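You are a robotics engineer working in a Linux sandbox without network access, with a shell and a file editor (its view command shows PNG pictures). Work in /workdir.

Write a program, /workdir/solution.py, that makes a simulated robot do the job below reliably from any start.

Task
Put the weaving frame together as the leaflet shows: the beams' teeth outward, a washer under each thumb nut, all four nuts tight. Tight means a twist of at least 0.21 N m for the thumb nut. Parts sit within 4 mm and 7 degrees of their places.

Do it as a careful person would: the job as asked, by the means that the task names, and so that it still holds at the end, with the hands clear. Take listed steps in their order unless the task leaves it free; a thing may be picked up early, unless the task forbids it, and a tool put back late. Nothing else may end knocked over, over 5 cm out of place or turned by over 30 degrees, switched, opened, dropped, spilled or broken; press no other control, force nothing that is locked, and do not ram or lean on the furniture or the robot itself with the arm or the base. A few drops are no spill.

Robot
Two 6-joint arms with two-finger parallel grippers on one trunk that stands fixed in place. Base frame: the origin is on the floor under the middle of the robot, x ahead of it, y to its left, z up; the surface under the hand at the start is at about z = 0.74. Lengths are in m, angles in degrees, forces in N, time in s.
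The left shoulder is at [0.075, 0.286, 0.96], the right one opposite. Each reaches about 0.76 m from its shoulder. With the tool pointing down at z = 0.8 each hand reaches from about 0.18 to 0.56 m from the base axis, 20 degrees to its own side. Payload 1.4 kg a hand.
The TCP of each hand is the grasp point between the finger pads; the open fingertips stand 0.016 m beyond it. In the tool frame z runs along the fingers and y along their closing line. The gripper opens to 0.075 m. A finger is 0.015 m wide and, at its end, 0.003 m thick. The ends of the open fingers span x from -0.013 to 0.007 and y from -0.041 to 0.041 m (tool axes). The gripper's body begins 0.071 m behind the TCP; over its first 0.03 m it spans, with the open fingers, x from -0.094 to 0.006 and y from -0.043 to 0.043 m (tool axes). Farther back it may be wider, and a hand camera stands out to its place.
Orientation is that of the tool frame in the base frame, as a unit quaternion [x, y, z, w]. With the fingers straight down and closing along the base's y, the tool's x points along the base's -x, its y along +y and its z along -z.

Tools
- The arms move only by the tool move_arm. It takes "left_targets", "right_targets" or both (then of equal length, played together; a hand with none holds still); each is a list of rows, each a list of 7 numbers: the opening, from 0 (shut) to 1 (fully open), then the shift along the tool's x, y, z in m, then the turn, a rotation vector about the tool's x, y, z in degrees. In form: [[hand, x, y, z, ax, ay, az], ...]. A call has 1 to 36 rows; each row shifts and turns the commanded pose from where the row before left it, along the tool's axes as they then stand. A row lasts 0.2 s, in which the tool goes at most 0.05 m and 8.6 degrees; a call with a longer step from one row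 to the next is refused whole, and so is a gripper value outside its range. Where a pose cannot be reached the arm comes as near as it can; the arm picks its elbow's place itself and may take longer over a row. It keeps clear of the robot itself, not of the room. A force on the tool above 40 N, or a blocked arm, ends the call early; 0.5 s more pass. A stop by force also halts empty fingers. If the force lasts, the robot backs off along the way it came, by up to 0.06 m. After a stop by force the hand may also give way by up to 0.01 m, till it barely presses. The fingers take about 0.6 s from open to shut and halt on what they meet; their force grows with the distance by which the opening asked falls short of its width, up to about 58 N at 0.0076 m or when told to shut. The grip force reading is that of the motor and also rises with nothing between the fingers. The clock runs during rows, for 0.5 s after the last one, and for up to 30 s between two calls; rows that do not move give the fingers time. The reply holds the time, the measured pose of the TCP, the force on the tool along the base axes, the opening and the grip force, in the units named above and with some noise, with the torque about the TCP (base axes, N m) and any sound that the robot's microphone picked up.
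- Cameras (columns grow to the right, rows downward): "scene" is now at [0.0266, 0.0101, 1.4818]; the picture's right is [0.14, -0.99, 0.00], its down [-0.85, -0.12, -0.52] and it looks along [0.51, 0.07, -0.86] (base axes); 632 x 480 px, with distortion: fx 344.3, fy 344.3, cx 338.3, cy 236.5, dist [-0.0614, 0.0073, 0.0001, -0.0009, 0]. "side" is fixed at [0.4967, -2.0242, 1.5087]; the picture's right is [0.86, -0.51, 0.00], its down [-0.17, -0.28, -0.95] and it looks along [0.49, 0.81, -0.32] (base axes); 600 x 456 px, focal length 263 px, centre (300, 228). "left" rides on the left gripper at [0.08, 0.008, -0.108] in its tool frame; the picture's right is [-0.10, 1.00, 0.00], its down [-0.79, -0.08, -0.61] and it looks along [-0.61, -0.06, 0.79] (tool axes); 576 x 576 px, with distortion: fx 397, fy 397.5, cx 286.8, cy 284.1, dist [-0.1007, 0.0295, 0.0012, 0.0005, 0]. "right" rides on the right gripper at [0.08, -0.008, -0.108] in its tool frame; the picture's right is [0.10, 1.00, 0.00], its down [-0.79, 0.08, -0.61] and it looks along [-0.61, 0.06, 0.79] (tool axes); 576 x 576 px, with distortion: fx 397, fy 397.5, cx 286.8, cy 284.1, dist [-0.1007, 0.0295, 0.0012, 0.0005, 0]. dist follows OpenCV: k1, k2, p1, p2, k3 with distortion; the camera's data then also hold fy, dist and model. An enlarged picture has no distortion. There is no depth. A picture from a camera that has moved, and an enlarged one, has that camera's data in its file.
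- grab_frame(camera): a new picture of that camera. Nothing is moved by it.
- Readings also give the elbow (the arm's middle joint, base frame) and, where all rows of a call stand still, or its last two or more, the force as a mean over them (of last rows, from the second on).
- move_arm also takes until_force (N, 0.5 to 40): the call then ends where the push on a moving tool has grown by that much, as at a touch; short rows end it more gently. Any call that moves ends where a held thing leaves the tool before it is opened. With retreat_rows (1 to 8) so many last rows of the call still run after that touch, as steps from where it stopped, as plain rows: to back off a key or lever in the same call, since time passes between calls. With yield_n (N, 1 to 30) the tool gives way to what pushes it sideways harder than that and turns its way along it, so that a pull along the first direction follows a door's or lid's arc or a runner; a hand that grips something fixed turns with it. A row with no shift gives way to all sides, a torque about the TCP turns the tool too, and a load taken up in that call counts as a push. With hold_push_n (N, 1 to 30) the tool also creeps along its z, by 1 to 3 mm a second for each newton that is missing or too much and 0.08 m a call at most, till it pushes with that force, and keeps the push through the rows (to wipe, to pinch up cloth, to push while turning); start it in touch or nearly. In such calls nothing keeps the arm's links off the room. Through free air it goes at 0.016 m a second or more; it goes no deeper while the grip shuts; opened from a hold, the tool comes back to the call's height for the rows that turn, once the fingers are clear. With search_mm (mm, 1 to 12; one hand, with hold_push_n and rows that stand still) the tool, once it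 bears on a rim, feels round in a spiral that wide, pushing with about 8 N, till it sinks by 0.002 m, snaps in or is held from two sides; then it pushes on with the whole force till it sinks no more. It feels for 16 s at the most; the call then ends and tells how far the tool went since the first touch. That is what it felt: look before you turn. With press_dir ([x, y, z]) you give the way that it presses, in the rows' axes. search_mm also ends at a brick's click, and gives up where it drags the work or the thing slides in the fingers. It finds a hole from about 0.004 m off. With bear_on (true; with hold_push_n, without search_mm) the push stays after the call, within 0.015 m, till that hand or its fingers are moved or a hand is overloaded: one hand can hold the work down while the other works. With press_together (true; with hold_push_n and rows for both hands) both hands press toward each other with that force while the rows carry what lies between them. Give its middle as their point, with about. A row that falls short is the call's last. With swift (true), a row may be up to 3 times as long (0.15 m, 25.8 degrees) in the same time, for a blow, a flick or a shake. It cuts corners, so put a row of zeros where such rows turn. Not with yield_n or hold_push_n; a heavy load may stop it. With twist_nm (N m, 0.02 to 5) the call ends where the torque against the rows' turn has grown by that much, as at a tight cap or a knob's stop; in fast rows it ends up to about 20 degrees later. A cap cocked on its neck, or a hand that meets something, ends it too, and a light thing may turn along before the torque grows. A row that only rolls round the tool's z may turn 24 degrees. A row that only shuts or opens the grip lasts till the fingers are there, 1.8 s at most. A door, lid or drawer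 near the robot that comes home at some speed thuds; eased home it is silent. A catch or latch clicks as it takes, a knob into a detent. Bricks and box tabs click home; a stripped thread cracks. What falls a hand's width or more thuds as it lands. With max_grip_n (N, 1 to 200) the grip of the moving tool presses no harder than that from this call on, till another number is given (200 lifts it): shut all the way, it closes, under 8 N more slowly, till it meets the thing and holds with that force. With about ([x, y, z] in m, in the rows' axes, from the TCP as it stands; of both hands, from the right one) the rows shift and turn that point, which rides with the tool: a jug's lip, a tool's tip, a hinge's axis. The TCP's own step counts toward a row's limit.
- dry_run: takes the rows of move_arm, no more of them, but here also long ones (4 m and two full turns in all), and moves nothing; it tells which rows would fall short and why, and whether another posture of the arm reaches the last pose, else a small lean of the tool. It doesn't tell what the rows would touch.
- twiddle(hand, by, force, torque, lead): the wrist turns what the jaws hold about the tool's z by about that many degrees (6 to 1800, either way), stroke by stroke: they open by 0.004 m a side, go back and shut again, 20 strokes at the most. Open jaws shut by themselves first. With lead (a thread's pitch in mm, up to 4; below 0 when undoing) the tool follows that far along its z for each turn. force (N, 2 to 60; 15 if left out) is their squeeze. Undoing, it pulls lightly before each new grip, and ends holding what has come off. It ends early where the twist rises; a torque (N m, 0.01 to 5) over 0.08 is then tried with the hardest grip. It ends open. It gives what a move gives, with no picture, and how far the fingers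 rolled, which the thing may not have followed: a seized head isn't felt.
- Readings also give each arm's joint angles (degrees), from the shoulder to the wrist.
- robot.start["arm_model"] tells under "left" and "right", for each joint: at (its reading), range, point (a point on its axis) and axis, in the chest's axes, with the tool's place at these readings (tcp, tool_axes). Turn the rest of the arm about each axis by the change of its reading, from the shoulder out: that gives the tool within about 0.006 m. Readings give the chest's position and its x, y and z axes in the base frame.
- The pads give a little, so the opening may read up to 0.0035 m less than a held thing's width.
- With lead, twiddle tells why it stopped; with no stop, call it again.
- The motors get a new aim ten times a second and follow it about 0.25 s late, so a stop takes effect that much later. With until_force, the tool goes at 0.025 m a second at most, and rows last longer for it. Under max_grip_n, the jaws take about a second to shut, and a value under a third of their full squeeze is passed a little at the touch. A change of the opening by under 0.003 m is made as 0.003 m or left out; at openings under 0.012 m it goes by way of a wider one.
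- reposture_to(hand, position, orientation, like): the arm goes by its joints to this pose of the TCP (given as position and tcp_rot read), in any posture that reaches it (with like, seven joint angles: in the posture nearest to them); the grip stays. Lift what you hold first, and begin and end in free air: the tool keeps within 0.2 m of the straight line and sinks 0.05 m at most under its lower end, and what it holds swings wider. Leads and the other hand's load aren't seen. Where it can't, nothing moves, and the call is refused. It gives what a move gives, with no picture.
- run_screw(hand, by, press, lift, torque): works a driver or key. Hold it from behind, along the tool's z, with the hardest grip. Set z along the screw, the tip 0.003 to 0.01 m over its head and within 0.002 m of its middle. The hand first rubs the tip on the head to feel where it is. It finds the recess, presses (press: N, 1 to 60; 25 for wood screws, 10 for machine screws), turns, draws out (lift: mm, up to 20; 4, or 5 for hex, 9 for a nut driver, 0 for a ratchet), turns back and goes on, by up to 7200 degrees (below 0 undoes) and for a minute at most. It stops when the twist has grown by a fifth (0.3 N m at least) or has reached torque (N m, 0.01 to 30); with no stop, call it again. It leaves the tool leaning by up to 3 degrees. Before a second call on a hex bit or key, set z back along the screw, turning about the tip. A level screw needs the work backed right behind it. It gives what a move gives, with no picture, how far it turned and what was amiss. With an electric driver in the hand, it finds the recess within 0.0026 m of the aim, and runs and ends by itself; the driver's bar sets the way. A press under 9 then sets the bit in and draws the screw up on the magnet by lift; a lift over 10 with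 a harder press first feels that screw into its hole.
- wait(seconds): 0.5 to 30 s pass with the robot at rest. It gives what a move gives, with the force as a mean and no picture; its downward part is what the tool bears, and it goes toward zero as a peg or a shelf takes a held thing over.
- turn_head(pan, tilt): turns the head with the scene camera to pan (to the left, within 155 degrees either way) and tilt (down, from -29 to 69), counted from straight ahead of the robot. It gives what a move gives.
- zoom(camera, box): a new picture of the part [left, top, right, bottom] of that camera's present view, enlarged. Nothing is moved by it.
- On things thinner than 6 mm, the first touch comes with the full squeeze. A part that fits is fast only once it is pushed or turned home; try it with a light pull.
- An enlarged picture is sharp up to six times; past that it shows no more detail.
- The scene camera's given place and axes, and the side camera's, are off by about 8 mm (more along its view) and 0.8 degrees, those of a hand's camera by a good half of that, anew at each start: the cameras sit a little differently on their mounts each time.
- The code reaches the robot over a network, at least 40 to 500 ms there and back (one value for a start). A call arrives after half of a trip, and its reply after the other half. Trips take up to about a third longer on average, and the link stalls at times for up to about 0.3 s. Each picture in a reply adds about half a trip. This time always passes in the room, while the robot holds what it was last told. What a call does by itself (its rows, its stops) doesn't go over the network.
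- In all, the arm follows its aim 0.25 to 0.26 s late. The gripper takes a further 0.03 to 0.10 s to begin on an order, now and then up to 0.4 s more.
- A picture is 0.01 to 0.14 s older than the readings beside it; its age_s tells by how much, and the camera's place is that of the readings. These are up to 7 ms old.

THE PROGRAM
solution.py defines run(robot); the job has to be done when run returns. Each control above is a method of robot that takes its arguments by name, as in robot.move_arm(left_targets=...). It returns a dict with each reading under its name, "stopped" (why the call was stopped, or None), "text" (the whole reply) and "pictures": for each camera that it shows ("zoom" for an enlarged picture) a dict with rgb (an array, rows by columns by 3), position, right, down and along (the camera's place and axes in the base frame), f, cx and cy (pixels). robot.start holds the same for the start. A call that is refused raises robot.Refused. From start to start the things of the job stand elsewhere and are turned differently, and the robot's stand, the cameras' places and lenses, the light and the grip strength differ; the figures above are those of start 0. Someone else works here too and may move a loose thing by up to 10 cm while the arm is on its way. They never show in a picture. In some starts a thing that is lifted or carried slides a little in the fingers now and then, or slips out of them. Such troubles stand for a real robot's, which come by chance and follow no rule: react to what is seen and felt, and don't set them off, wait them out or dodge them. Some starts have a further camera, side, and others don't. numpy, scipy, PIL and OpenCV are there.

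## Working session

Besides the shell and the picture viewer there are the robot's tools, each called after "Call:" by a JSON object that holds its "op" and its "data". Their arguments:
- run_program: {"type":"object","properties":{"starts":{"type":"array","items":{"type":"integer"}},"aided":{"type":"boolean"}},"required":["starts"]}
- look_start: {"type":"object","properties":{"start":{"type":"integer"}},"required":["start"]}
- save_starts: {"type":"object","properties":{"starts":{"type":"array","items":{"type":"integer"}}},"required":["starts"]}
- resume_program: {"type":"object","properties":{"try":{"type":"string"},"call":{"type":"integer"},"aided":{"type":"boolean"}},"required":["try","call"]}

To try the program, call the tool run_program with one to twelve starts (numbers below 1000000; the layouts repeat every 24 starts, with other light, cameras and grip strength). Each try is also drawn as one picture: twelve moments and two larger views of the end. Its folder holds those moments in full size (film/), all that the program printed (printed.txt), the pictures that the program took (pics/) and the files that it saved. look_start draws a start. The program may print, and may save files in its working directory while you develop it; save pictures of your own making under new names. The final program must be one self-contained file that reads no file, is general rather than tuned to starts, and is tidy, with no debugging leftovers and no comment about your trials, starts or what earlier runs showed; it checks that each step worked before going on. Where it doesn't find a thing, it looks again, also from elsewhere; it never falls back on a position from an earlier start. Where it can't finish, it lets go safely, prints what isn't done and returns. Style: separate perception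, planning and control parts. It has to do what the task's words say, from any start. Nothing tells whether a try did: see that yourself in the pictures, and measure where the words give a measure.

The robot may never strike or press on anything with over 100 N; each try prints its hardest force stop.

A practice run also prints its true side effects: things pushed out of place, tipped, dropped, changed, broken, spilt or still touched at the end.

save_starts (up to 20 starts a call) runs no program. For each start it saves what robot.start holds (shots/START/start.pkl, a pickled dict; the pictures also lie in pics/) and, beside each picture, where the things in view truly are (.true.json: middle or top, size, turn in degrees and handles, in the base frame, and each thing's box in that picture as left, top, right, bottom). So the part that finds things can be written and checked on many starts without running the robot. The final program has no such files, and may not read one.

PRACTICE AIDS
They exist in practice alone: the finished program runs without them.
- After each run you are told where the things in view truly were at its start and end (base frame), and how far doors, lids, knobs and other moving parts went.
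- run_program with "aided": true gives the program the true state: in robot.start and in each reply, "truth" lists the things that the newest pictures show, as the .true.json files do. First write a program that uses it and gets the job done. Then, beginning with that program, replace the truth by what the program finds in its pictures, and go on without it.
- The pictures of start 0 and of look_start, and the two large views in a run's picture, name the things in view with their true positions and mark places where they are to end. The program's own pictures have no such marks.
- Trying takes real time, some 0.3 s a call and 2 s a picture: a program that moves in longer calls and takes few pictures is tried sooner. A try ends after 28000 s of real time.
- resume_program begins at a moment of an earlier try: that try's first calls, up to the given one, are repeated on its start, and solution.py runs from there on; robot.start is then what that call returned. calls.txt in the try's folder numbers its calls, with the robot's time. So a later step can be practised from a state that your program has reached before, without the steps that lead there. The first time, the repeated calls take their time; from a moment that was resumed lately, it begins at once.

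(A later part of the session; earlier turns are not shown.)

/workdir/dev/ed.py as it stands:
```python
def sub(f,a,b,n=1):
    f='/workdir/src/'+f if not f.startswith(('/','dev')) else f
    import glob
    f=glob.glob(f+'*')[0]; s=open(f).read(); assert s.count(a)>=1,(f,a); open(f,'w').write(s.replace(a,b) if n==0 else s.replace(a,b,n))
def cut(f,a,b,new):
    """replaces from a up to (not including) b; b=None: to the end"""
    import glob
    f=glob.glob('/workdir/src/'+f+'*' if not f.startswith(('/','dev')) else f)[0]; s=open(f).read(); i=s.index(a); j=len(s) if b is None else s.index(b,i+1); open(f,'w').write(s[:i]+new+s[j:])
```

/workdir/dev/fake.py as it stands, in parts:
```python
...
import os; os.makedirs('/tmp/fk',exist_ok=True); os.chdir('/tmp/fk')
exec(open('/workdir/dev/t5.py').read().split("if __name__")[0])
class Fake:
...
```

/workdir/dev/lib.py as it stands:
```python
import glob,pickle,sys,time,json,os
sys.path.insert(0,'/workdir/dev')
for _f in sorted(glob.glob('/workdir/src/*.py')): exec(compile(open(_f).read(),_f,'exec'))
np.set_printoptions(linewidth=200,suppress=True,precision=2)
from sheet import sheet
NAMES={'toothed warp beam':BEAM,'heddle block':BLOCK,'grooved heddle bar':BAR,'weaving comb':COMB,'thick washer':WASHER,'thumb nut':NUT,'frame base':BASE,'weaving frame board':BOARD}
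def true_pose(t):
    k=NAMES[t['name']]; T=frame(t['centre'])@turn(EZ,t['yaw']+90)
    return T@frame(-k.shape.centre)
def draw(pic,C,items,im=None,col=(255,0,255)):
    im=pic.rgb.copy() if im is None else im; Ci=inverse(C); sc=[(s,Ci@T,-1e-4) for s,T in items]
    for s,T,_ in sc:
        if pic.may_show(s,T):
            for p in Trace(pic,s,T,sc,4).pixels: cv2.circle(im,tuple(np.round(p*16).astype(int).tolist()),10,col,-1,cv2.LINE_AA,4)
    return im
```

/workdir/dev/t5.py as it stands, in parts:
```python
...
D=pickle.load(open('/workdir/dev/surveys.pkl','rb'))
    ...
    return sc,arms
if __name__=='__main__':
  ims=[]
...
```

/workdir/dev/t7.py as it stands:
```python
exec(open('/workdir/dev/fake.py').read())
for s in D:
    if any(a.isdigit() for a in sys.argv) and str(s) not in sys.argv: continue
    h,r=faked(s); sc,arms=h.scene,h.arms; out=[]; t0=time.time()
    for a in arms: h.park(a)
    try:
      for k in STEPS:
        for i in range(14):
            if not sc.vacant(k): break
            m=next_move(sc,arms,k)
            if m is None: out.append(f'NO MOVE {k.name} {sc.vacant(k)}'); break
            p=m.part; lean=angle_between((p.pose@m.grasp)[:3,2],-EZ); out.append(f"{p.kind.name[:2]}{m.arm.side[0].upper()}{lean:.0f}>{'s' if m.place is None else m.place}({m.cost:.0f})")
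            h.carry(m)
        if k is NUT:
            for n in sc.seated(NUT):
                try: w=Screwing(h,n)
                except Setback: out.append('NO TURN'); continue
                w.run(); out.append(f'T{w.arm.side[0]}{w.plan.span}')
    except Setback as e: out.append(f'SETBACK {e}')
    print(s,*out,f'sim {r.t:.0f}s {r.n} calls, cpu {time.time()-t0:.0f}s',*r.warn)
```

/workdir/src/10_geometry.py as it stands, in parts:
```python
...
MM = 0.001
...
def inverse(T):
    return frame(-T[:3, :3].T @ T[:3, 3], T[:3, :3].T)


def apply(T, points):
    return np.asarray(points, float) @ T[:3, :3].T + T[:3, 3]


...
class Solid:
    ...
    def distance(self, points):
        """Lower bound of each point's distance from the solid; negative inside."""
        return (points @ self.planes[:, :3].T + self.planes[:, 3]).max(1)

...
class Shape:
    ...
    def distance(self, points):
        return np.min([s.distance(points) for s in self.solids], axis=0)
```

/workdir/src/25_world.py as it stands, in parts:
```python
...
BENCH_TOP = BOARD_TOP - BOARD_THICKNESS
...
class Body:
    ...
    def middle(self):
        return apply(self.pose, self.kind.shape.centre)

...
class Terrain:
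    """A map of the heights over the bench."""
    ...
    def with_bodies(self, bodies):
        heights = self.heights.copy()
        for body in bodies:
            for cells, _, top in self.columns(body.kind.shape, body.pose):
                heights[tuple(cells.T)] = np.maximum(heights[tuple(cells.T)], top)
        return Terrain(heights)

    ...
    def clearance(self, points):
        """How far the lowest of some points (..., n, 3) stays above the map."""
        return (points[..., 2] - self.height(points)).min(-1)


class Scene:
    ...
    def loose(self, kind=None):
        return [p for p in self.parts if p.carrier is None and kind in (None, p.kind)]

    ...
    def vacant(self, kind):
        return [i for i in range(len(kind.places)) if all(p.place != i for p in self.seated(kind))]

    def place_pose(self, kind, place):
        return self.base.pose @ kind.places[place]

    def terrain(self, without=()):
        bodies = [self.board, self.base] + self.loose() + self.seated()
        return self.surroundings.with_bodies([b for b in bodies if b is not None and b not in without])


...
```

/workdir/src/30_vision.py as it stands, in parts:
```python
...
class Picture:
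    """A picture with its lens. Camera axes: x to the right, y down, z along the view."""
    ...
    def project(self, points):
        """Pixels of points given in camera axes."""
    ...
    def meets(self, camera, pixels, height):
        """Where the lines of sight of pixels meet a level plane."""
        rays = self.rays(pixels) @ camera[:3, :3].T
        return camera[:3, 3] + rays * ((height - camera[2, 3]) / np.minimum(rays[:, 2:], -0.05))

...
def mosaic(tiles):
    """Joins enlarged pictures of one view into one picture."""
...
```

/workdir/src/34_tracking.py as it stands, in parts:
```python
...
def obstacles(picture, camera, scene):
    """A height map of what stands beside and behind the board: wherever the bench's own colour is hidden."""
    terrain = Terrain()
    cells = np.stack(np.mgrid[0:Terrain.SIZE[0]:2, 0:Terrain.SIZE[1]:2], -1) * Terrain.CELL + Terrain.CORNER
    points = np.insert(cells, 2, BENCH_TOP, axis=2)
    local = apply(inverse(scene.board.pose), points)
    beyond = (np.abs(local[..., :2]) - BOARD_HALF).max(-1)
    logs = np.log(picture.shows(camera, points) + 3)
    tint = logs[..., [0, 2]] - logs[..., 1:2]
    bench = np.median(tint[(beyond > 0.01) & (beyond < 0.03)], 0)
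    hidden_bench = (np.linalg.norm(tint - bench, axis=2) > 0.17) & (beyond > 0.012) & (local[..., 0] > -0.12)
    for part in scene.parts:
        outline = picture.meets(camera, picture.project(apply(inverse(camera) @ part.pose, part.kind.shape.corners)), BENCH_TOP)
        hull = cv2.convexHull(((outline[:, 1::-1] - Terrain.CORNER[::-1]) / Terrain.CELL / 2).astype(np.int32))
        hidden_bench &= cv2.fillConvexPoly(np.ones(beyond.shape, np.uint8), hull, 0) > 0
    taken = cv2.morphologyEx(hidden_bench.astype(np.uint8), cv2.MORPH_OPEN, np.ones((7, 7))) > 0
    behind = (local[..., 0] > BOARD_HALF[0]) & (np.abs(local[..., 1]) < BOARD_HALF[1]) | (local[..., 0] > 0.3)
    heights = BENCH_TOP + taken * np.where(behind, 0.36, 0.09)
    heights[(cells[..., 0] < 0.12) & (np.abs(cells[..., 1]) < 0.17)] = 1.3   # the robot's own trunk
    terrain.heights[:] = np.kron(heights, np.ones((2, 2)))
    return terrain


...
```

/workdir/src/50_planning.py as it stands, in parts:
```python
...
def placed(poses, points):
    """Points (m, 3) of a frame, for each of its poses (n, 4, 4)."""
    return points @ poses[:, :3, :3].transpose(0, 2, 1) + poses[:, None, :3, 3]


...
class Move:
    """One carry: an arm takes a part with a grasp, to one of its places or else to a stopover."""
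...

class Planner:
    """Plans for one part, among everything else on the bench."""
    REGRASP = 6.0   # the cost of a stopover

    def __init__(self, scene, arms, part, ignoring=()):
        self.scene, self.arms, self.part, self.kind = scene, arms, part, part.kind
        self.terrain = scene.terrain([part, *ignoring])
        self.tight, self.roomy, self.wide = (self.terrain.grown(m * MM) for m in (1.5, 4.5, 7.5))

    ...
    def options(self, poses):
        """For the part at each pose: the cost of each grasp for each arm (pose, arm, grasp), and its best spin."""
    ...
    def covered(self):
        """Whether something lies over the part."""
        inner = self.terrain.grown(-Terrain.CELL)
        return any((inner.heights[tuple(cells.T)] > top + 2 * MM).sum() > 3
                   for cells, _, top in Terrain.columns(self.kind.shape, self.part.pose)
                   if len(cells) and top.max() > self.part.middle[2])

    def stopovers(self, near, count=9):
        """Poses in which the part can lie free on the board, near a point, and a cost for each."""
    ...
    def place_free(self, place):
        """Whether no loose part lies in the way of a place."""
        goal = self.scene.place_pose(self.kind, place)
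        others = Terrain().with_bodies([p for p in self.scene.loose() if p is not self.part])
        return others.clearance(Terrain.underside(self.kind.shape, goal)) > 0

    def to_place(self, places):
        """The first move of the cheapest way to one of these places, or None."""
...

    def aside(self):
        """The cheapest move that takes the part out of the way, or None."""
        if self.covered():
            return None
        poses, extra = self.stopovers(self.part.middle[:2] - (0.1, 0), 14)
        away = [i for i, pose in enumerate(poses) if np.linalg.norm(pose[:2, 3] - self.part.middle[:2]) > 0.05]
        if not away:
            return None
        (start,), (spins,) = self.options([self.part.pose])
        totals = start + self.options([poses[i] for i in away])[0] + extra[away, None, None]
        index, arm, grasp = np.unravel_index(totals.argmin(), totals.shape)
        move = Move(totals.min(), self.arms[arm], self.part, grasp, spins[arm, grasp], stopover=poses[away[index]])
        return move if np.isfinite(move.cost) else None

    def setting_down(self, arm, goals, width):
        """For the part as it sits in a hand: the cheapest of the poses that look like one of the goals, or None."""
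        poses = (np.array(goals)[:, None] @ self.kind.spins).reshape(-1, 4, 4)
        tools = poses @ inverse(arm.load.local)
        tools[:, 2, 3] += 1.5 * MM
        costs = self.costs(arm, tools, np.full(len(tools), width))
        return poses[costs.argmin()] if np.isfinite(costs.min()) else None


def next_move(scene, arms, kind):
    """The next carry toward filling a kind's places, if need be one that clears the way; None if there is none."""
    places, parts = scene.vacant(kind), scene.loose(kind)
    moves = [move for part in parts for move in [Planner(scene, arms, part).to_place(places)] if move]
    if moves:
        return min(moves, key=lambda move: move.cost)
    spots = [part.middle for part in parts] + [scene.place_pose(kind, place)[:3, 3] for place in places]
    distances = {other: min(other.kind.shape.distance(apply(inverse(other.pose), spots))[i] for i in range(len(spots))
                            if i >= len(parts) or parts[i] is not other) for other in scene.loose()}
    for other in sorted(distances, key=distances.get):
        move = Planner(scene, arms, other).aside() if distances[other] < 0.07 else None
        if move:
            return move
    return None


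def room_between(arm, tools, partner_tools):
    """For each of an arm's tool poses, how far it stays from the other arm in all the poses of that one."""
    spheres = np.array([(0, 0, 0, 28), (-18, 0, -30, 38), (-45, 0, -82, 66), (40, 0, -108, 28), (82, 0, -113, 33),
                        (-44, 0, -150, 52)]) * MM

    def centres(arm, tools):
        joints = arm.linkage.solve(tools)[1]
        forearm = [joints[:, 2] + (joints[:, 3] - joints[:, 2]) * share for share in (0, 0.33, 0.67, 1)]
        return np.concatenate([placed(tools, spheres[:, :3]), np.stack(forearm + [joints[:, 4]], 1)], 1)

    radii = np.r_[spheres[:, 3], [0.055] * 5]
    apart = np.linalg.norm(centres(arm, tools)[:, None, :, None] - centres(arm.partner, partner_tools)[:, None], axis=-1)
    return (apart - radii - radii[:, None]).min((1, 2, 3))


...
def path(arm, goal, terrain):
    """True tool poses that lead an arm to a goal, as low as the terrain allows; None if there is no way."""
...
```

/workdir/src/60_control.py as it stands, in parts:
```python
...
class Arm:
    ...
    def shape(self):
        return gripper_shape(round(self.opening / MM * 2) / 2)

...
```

View /workdir/pics/s.png

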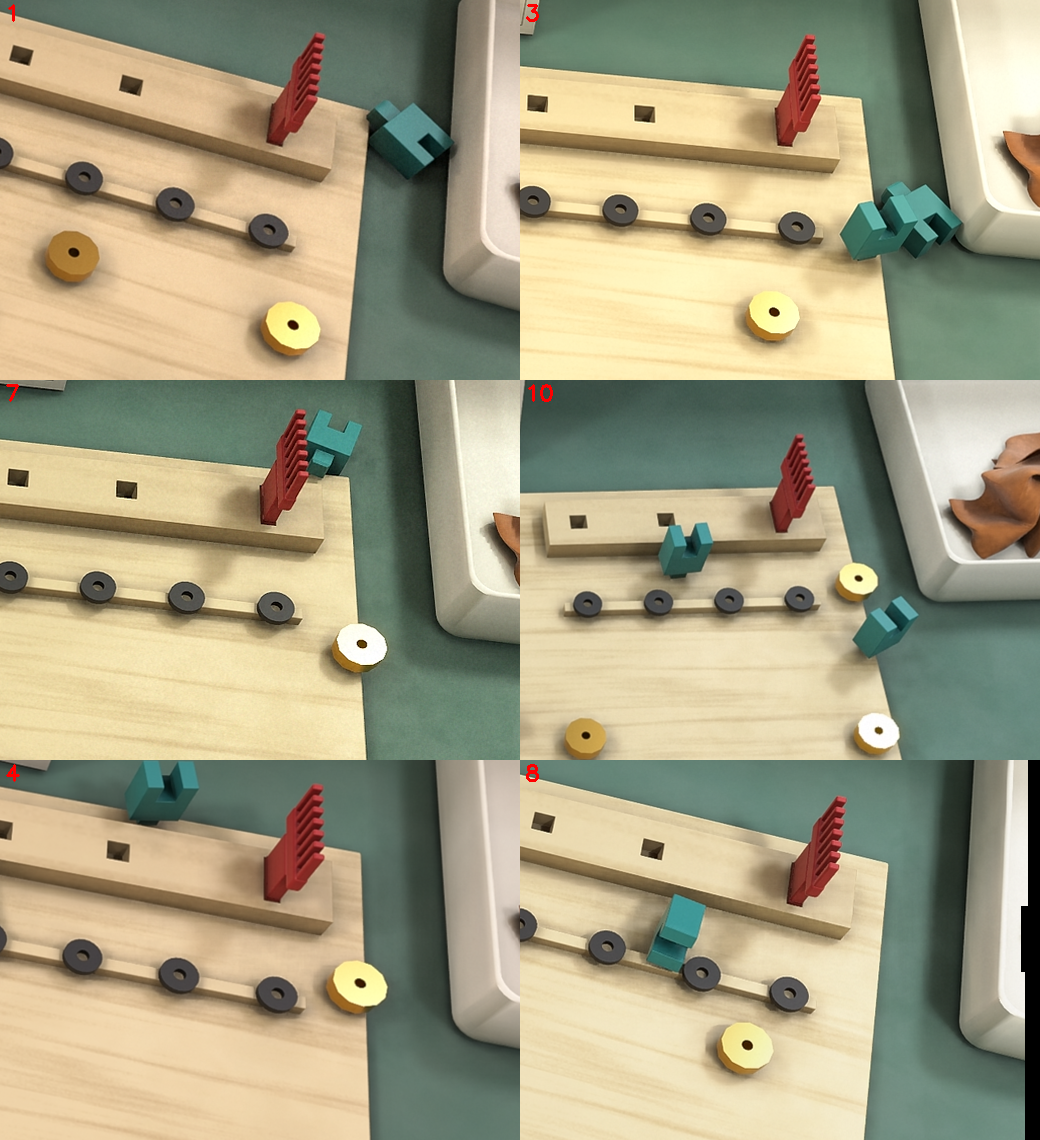

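```bash
cd /workdir; cat > /tmp/a.py <<'P'
exec(open('/workdir/dev/t5.py').read().split("if __name__")[0])
s=10; d=D[s]; C=d['C']; B=d['B']; m=mosaic(d['tiles']); c=m.project(apply(inverse(C)@B,np.array([[.07,-.36,0]])))[0].astype(int); o=c-[260,190]
for (a,b) in (((480,221),(480,187)),):
    p=m.meets(C,o+a,BENCH_TOP)[0]; print(p,[(h,np.round(m.meets(C,o+b,BENCH_TOP+h)[0],3)) for h in (.04,.05,.06,.07)])
ims=[]
for s in D:
    im=Picture(d:=D[s]['full']).rgb[...,::-1].copy(); cv2.putText(im,str(s),(5,30),0,1,(0,0,255),2); ims.append(im[:380])
cv2.imwrite('/workdir/pics/s.png',cv2.resize(np.vstack([np.hstack(ims[i:i+3]) for i in range(0,12,3)]),None,fx=.62,fy=.62,interpolation=cv2.INTER_AREA))
P
python3 /tmp/a.py
```

```text
[ 0.55 -0.51  0.74] [(0.04, array([ 0.55, -0.49,  0.78])), (0.05, array([ 0.55, -0.49,  0.79])), (0.06, array([ 0.54, -0.48,  0.8 ])), (0.07, array([ 0.53, -0.47,  0.81]))]
```

View /workdir/pics/s.png

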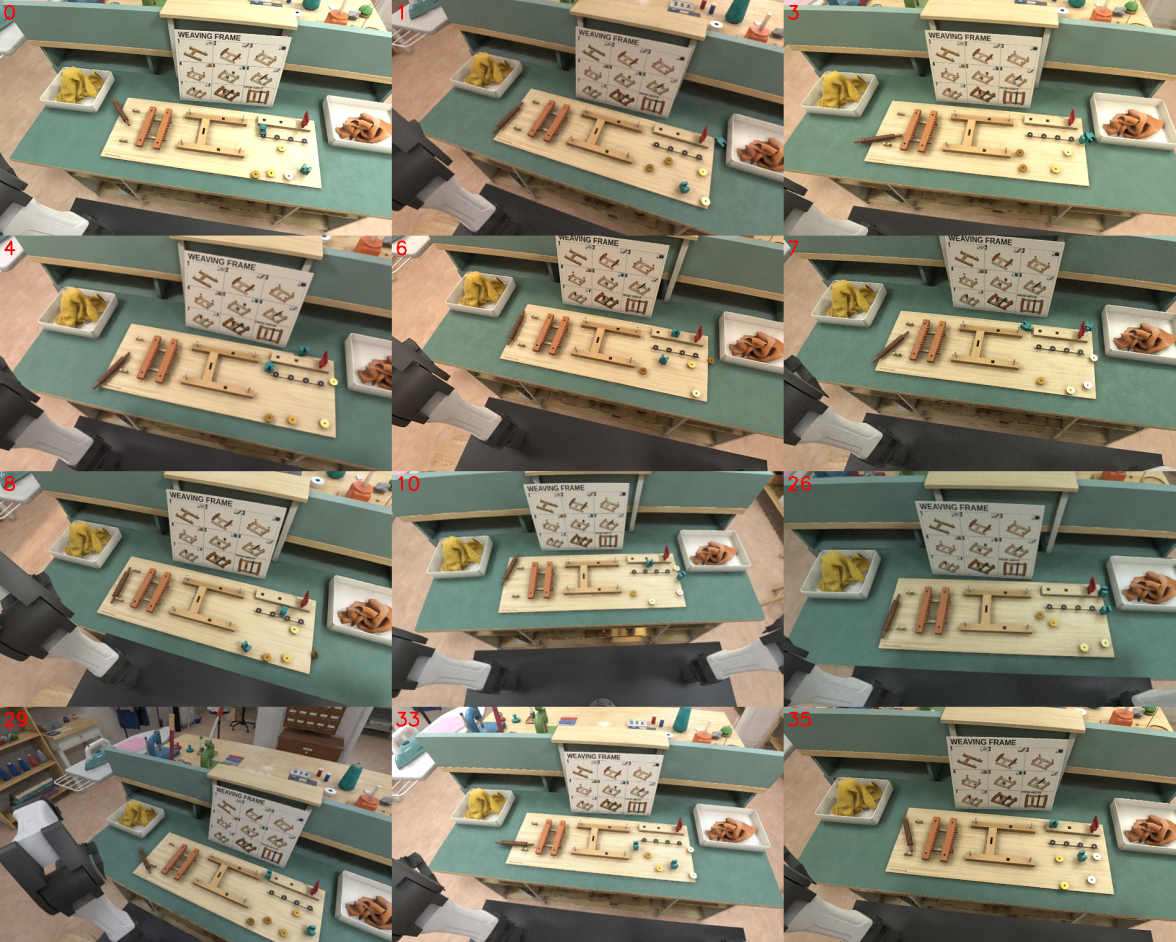

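```bash
cd /workdir; python3 - <<'P'
import sys; sys.path.insert(0,'/workdir/dev')
from ed import *
cut('50','def next_move(','def room_between','''def next_move(scene, arms, kind):
    """The next carry toward filling a kind's places, if need be one that clears the way; None if there is none.

    Far places come first: a hand leans over the near ones to reach them.
    """
    places = scene.vacant(kind)
    places = [place for place in places if kind.places[place][0, 3] > max(kind.places[p][0, 3] for p in places) - MM]

    def cheapest(parts, ignoring=()):
        moves = [Planner(scene, arms, part, ignoring).to_place(places) for part in parts]
        return min(filter(None, moves), key=cost_of, default=None)

    best = cheapest(scene.loose(kind))
    ideal = cheapest(scene.loose(kind), scene.loose()) if cost_of(best) > Planner.REGRASP else best
    if cost_of(ideal) + Planner.REGRASP >= cost_of(best):
        return best
    spots = np.array([ideal.part.middle] + [scene.place_pose(kind, place)[:3, 3] for place in places])
    distances = {other: other.kind.shape.distance(apply(inverse(other.pose), spots)).min() for other in scene.loose()}
    near = sorted((other for other in distances if other is not ideal.part and distances[other] < 0.16), key=distances.get)
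    gains = {other: cost_of(cheapest([ideal.part], [other])) for other in near}
    for other in sorted(near, key=lambda other: round(min(gains[other], 99))):
        move = Planner(scene, arms, other).aside(spots) if best is None or gains[other] + Planner.REGRASP < best.cost else None
        if move:
            return move
    return best


''')
sub('50','''class Planner:''','''def cost_of(move):
    return np.inf if move is None else move.cost


class Planner:''')
sub('50',"        self.terrain = scene.terrain([part, *ignoring])\n","        self.others = [other for other in scene.loose() if other is not part and other not in ignoring]\n        self.terrain = scene.terrain([part, *ignoring])\n")
sub('50',"        others = Terrain().with_bodies([p for p in self.scene.loose() if p is not self.part])\n        return others.clearance(","        return Terrain().with_bodies(self.others).clearance(")
cut('50','    def aside(','    def setting_down','''    def aside(self, spots):
        """The cheapest move that takes the part away from some spots and from the frame, or None."""
        poses, extra = self.stopovers(self.part.middle[:2] - (0.12, 0), 16)
        if self.covered() or not poses:
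            return None
        middles = placed(np.array(poses), self.kind.shape.centre[None])[:, 0]
        distances = np.linalg.norm(middles[:, None] - np.r_[spots, [self.part.middle]], axis=2).min(1)
        outside = (np.abs(apply(inverse(self.scene.base.pose), middles)[:, :2]) - (0.088, 0.13)).max(1)
        extra = extra + np.where(distances > 0.05, 0.3 / distances, np.inf) + 50 * np.maximum(0.07 - outside, 0)
        (start,), (spins,) = self.options([self.part.pose])
        totals = start + self.options(poses)[0] + extra[:, None, None]
        index, arm, grasp = np.unravel_index(totals.argmin(), totals.shape)
        move = Move(totals.min(), self.arms[arm], self.part, grasp, spins[arm, grasp], stopover=poses[index])
        return move if np.isfinite(move.cost) else None

''')
sub('34',"    heights = BENCH_TOP + taken * np.where(behind, 0.36, 0.09)\n","    inward = cv2.distanceTransform(taken.astype(np.uint8), cv2.DIST_L2, 3) * 2 * Terrain.CELL\n    heights = BENCH_TOP + taken * np.where(behind, 0.36, np.clip(0.04 + inward, 0.062, 0.11))\n")
P
rm -r dev/scenes; cat > dev/all7 <<'P'
#!/bin/bash
cd /workdir; export OMP_NUM_THREADS=1 OPENBLAS_NUM_THREADS=1; (python3 dev/t7.py 0 1 3 4 6 7 > /tmp/o1 2>&1 &  python3 dev/t7.py 8 10 26 29 33 35 > /tmp/o2 2>&1; wait); cat /tmp/o1 /tmp/o2 | sed -E 's/(be|wa|nu)[LR][0-9]+>[0-9]\([0-3]\) //g'
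P
chmod +x dev/all7; dev/all7
```

```text
0 beL0>s(8) waR0>s(9) blR31>s(4) waR35>2(5) nuR35>1(4) Tl90 Tl120 Tr120 Tr60 blR45>0(7) blR24>1(1) baL28>0(2) coR48>0(7) sim 1018s 514 calls, cpu 15s
1 beL10>s(9) waL35>1(5) waR0>s(7) nuR0>s(6) Tl90 Tr30 Tl120 Tr90 blL35>0(3) NO MOVE block [1] baL20>0(1) coR28>s(9) coL0>0(0) sim 983s 498 calls, cpu 14s
3 beL0>s(10) waL35>0(5) waR0>s(11) waL35>1(4) waR20>s(7) nuL42>1(4) nuR48>2(7) Tl90 Tr60 Tr120 Tl120 blR0>s(10) blL35>0(3) NO MOVE block [1] baL20>0(1) coR28>s(9) coL0>0(0) sim 1021s 533 calls, cpu 16s
4 beL0>s(14) beR0>s(7) waR0>s(7) Tl90 Tr120 Tl120 Tr90 blR35>0(5) SETBACK the right hand has no free way sim 826s 428 calls, cpu 13s
6 beL0>s(9) waL35>0(5) waR0>s(11) waL35>1(4) waR20>s(8) nuR29>1(4) nuR48>2(7) Tl90 Tr60 Tl120 Tr120 blL35>0(4) blR35>1(3) baL20>0(1) coR28>s(9) coL0>0(0) sim 1035s 530 calls, cpu 16s
7 beL10>s(16) beL10>s(9) waL35>0(5) waR0>s(11) waL35>1(4) waR20>s(7) nuL42>1(4) nuR48>2(7) Tl90 Tl120 Tr120 Tr60 coR28>s(4) blR38>s(28) blL45>s(14) blL35>0(3) NO MOVE block [1] baL20>0(1) coL45>0(5) sim 1061s 570 calls, cpu 18s
8 beL10>s(7) waR20>s(9) SETBACK the left hand has no free way sim 291s 181 calls, cpu 5s
10 beL42>0(6) beL0>s(8) waR0>s(9) nuL42>0(5) Tr60 Tl120 Tr120 Tl90 blR45>0(5) blR24>1(1) baL28>0(3) coR42>0(4) sim 967s 495 calls, cpu 13s
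26 beL10>s(7) waR35>0(5) nuR42>0(4) Tr120 Tr120 Tl120 Tl120 blR24>0(1) blR0>1(0) baL10>0(0) coR20>0(1) sim 883s 464 calls, cpu 12s
29 beL0>s(8) waR0>s(6) Tl120 Tl120 Tr120 Tr60 blL35>0(3) blR35>1(3) baL0>0(0) coR20>s(7) coL0>0(0) sim 1017s 509 calls, cpu 15s
33 blR12>s(2) beL10>s(7) waR0>s(9) waR35>2(5) nuR35>1(4) nuR42>2(4) Tl90 Tr120 Tl120 Tr60 blR45>0(7) blR24>1(1) baL20>0(2) coR48>0(7) sim 989s 508 calls, cpu 16s
35 beL35>0(4) beL0>s(7) waR0>s(7) Tr120 Tl90 Tr90 Tl120 blR35>0(3) blR24>1(1) baL20>0(1) coR28>0(3) sim 952s 495 calls, cpu 14s
```

```bash
cd /workdir && ls && ls src dev runs && wc -l src/*.py
```

```text
dev
pics
runs
shots
solution.py
src
start0
dev:
L
__pycache__
all7
ba.py
bp.py
build.sh
c1.py
cal11.pkl
cal2.pkl
cal5.pkl
cal9.pkl
calls.py
crop.py
debug.py
ed.py
f1.py
f2.py
fake.py
k0.py
lib.py
m1.pkl
m1.py
m2.pkl
m2.py
m3.py
m4.py
m5.py
m6.py
m7.py
m8.py
main1.py
meas.py
mos.py
plot.py
relook.py
replay.py
rerun.py
resnap.py
resume.txt
s1.py
scenes
sheet.py
surveys.pkl
t1.py
t2.py
t3.py
t4.py
t5.py
t6.py
t7.py
x1.py
x2.py
x3.py
x4.py
x5.py
x6.py

runs:
002_start0
003_start0
004_start11
004_start2
005_start11
006_start11
006_start2
006_start5
006_start9
007_start11
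008_start11
008_start2
009_start0
009_start1
009_start10
009_start26
009_start29
009_start3
009_start33
009_start35
009_start4
009_start6
009_start7
009_start8
010_start0
011_start0
012_start0
013_start0
014_start0
015_start0
016_start0
017_start0
018_start0
019_start0
020_start0
021_start0
022_start0
023_start0
024_start0
025_start0
026_start0
027_start0

src:
00_head.py
10_geometry.py
20_kit.py
25_world.py
30_vision.py
32_finding.py
34_tracking.py
40_kinematics.py
50_planning.py
60_control.py
65_handling.py
67_screwing.py
     9 src/00_head.py
   192 src/10_geometry.py
   205 src/20_kit.py
   115 src/25_world.py
   315 src/30_vision.py
   197 src/32_finding.py
   239 src/34_tracking.py
   140 src/40_kinematics.py
   271 src/50_planning.py
    93 src/60_control.py
   167 src/65_handling.py
   133 src/67_screwing.py
  2076 total
```

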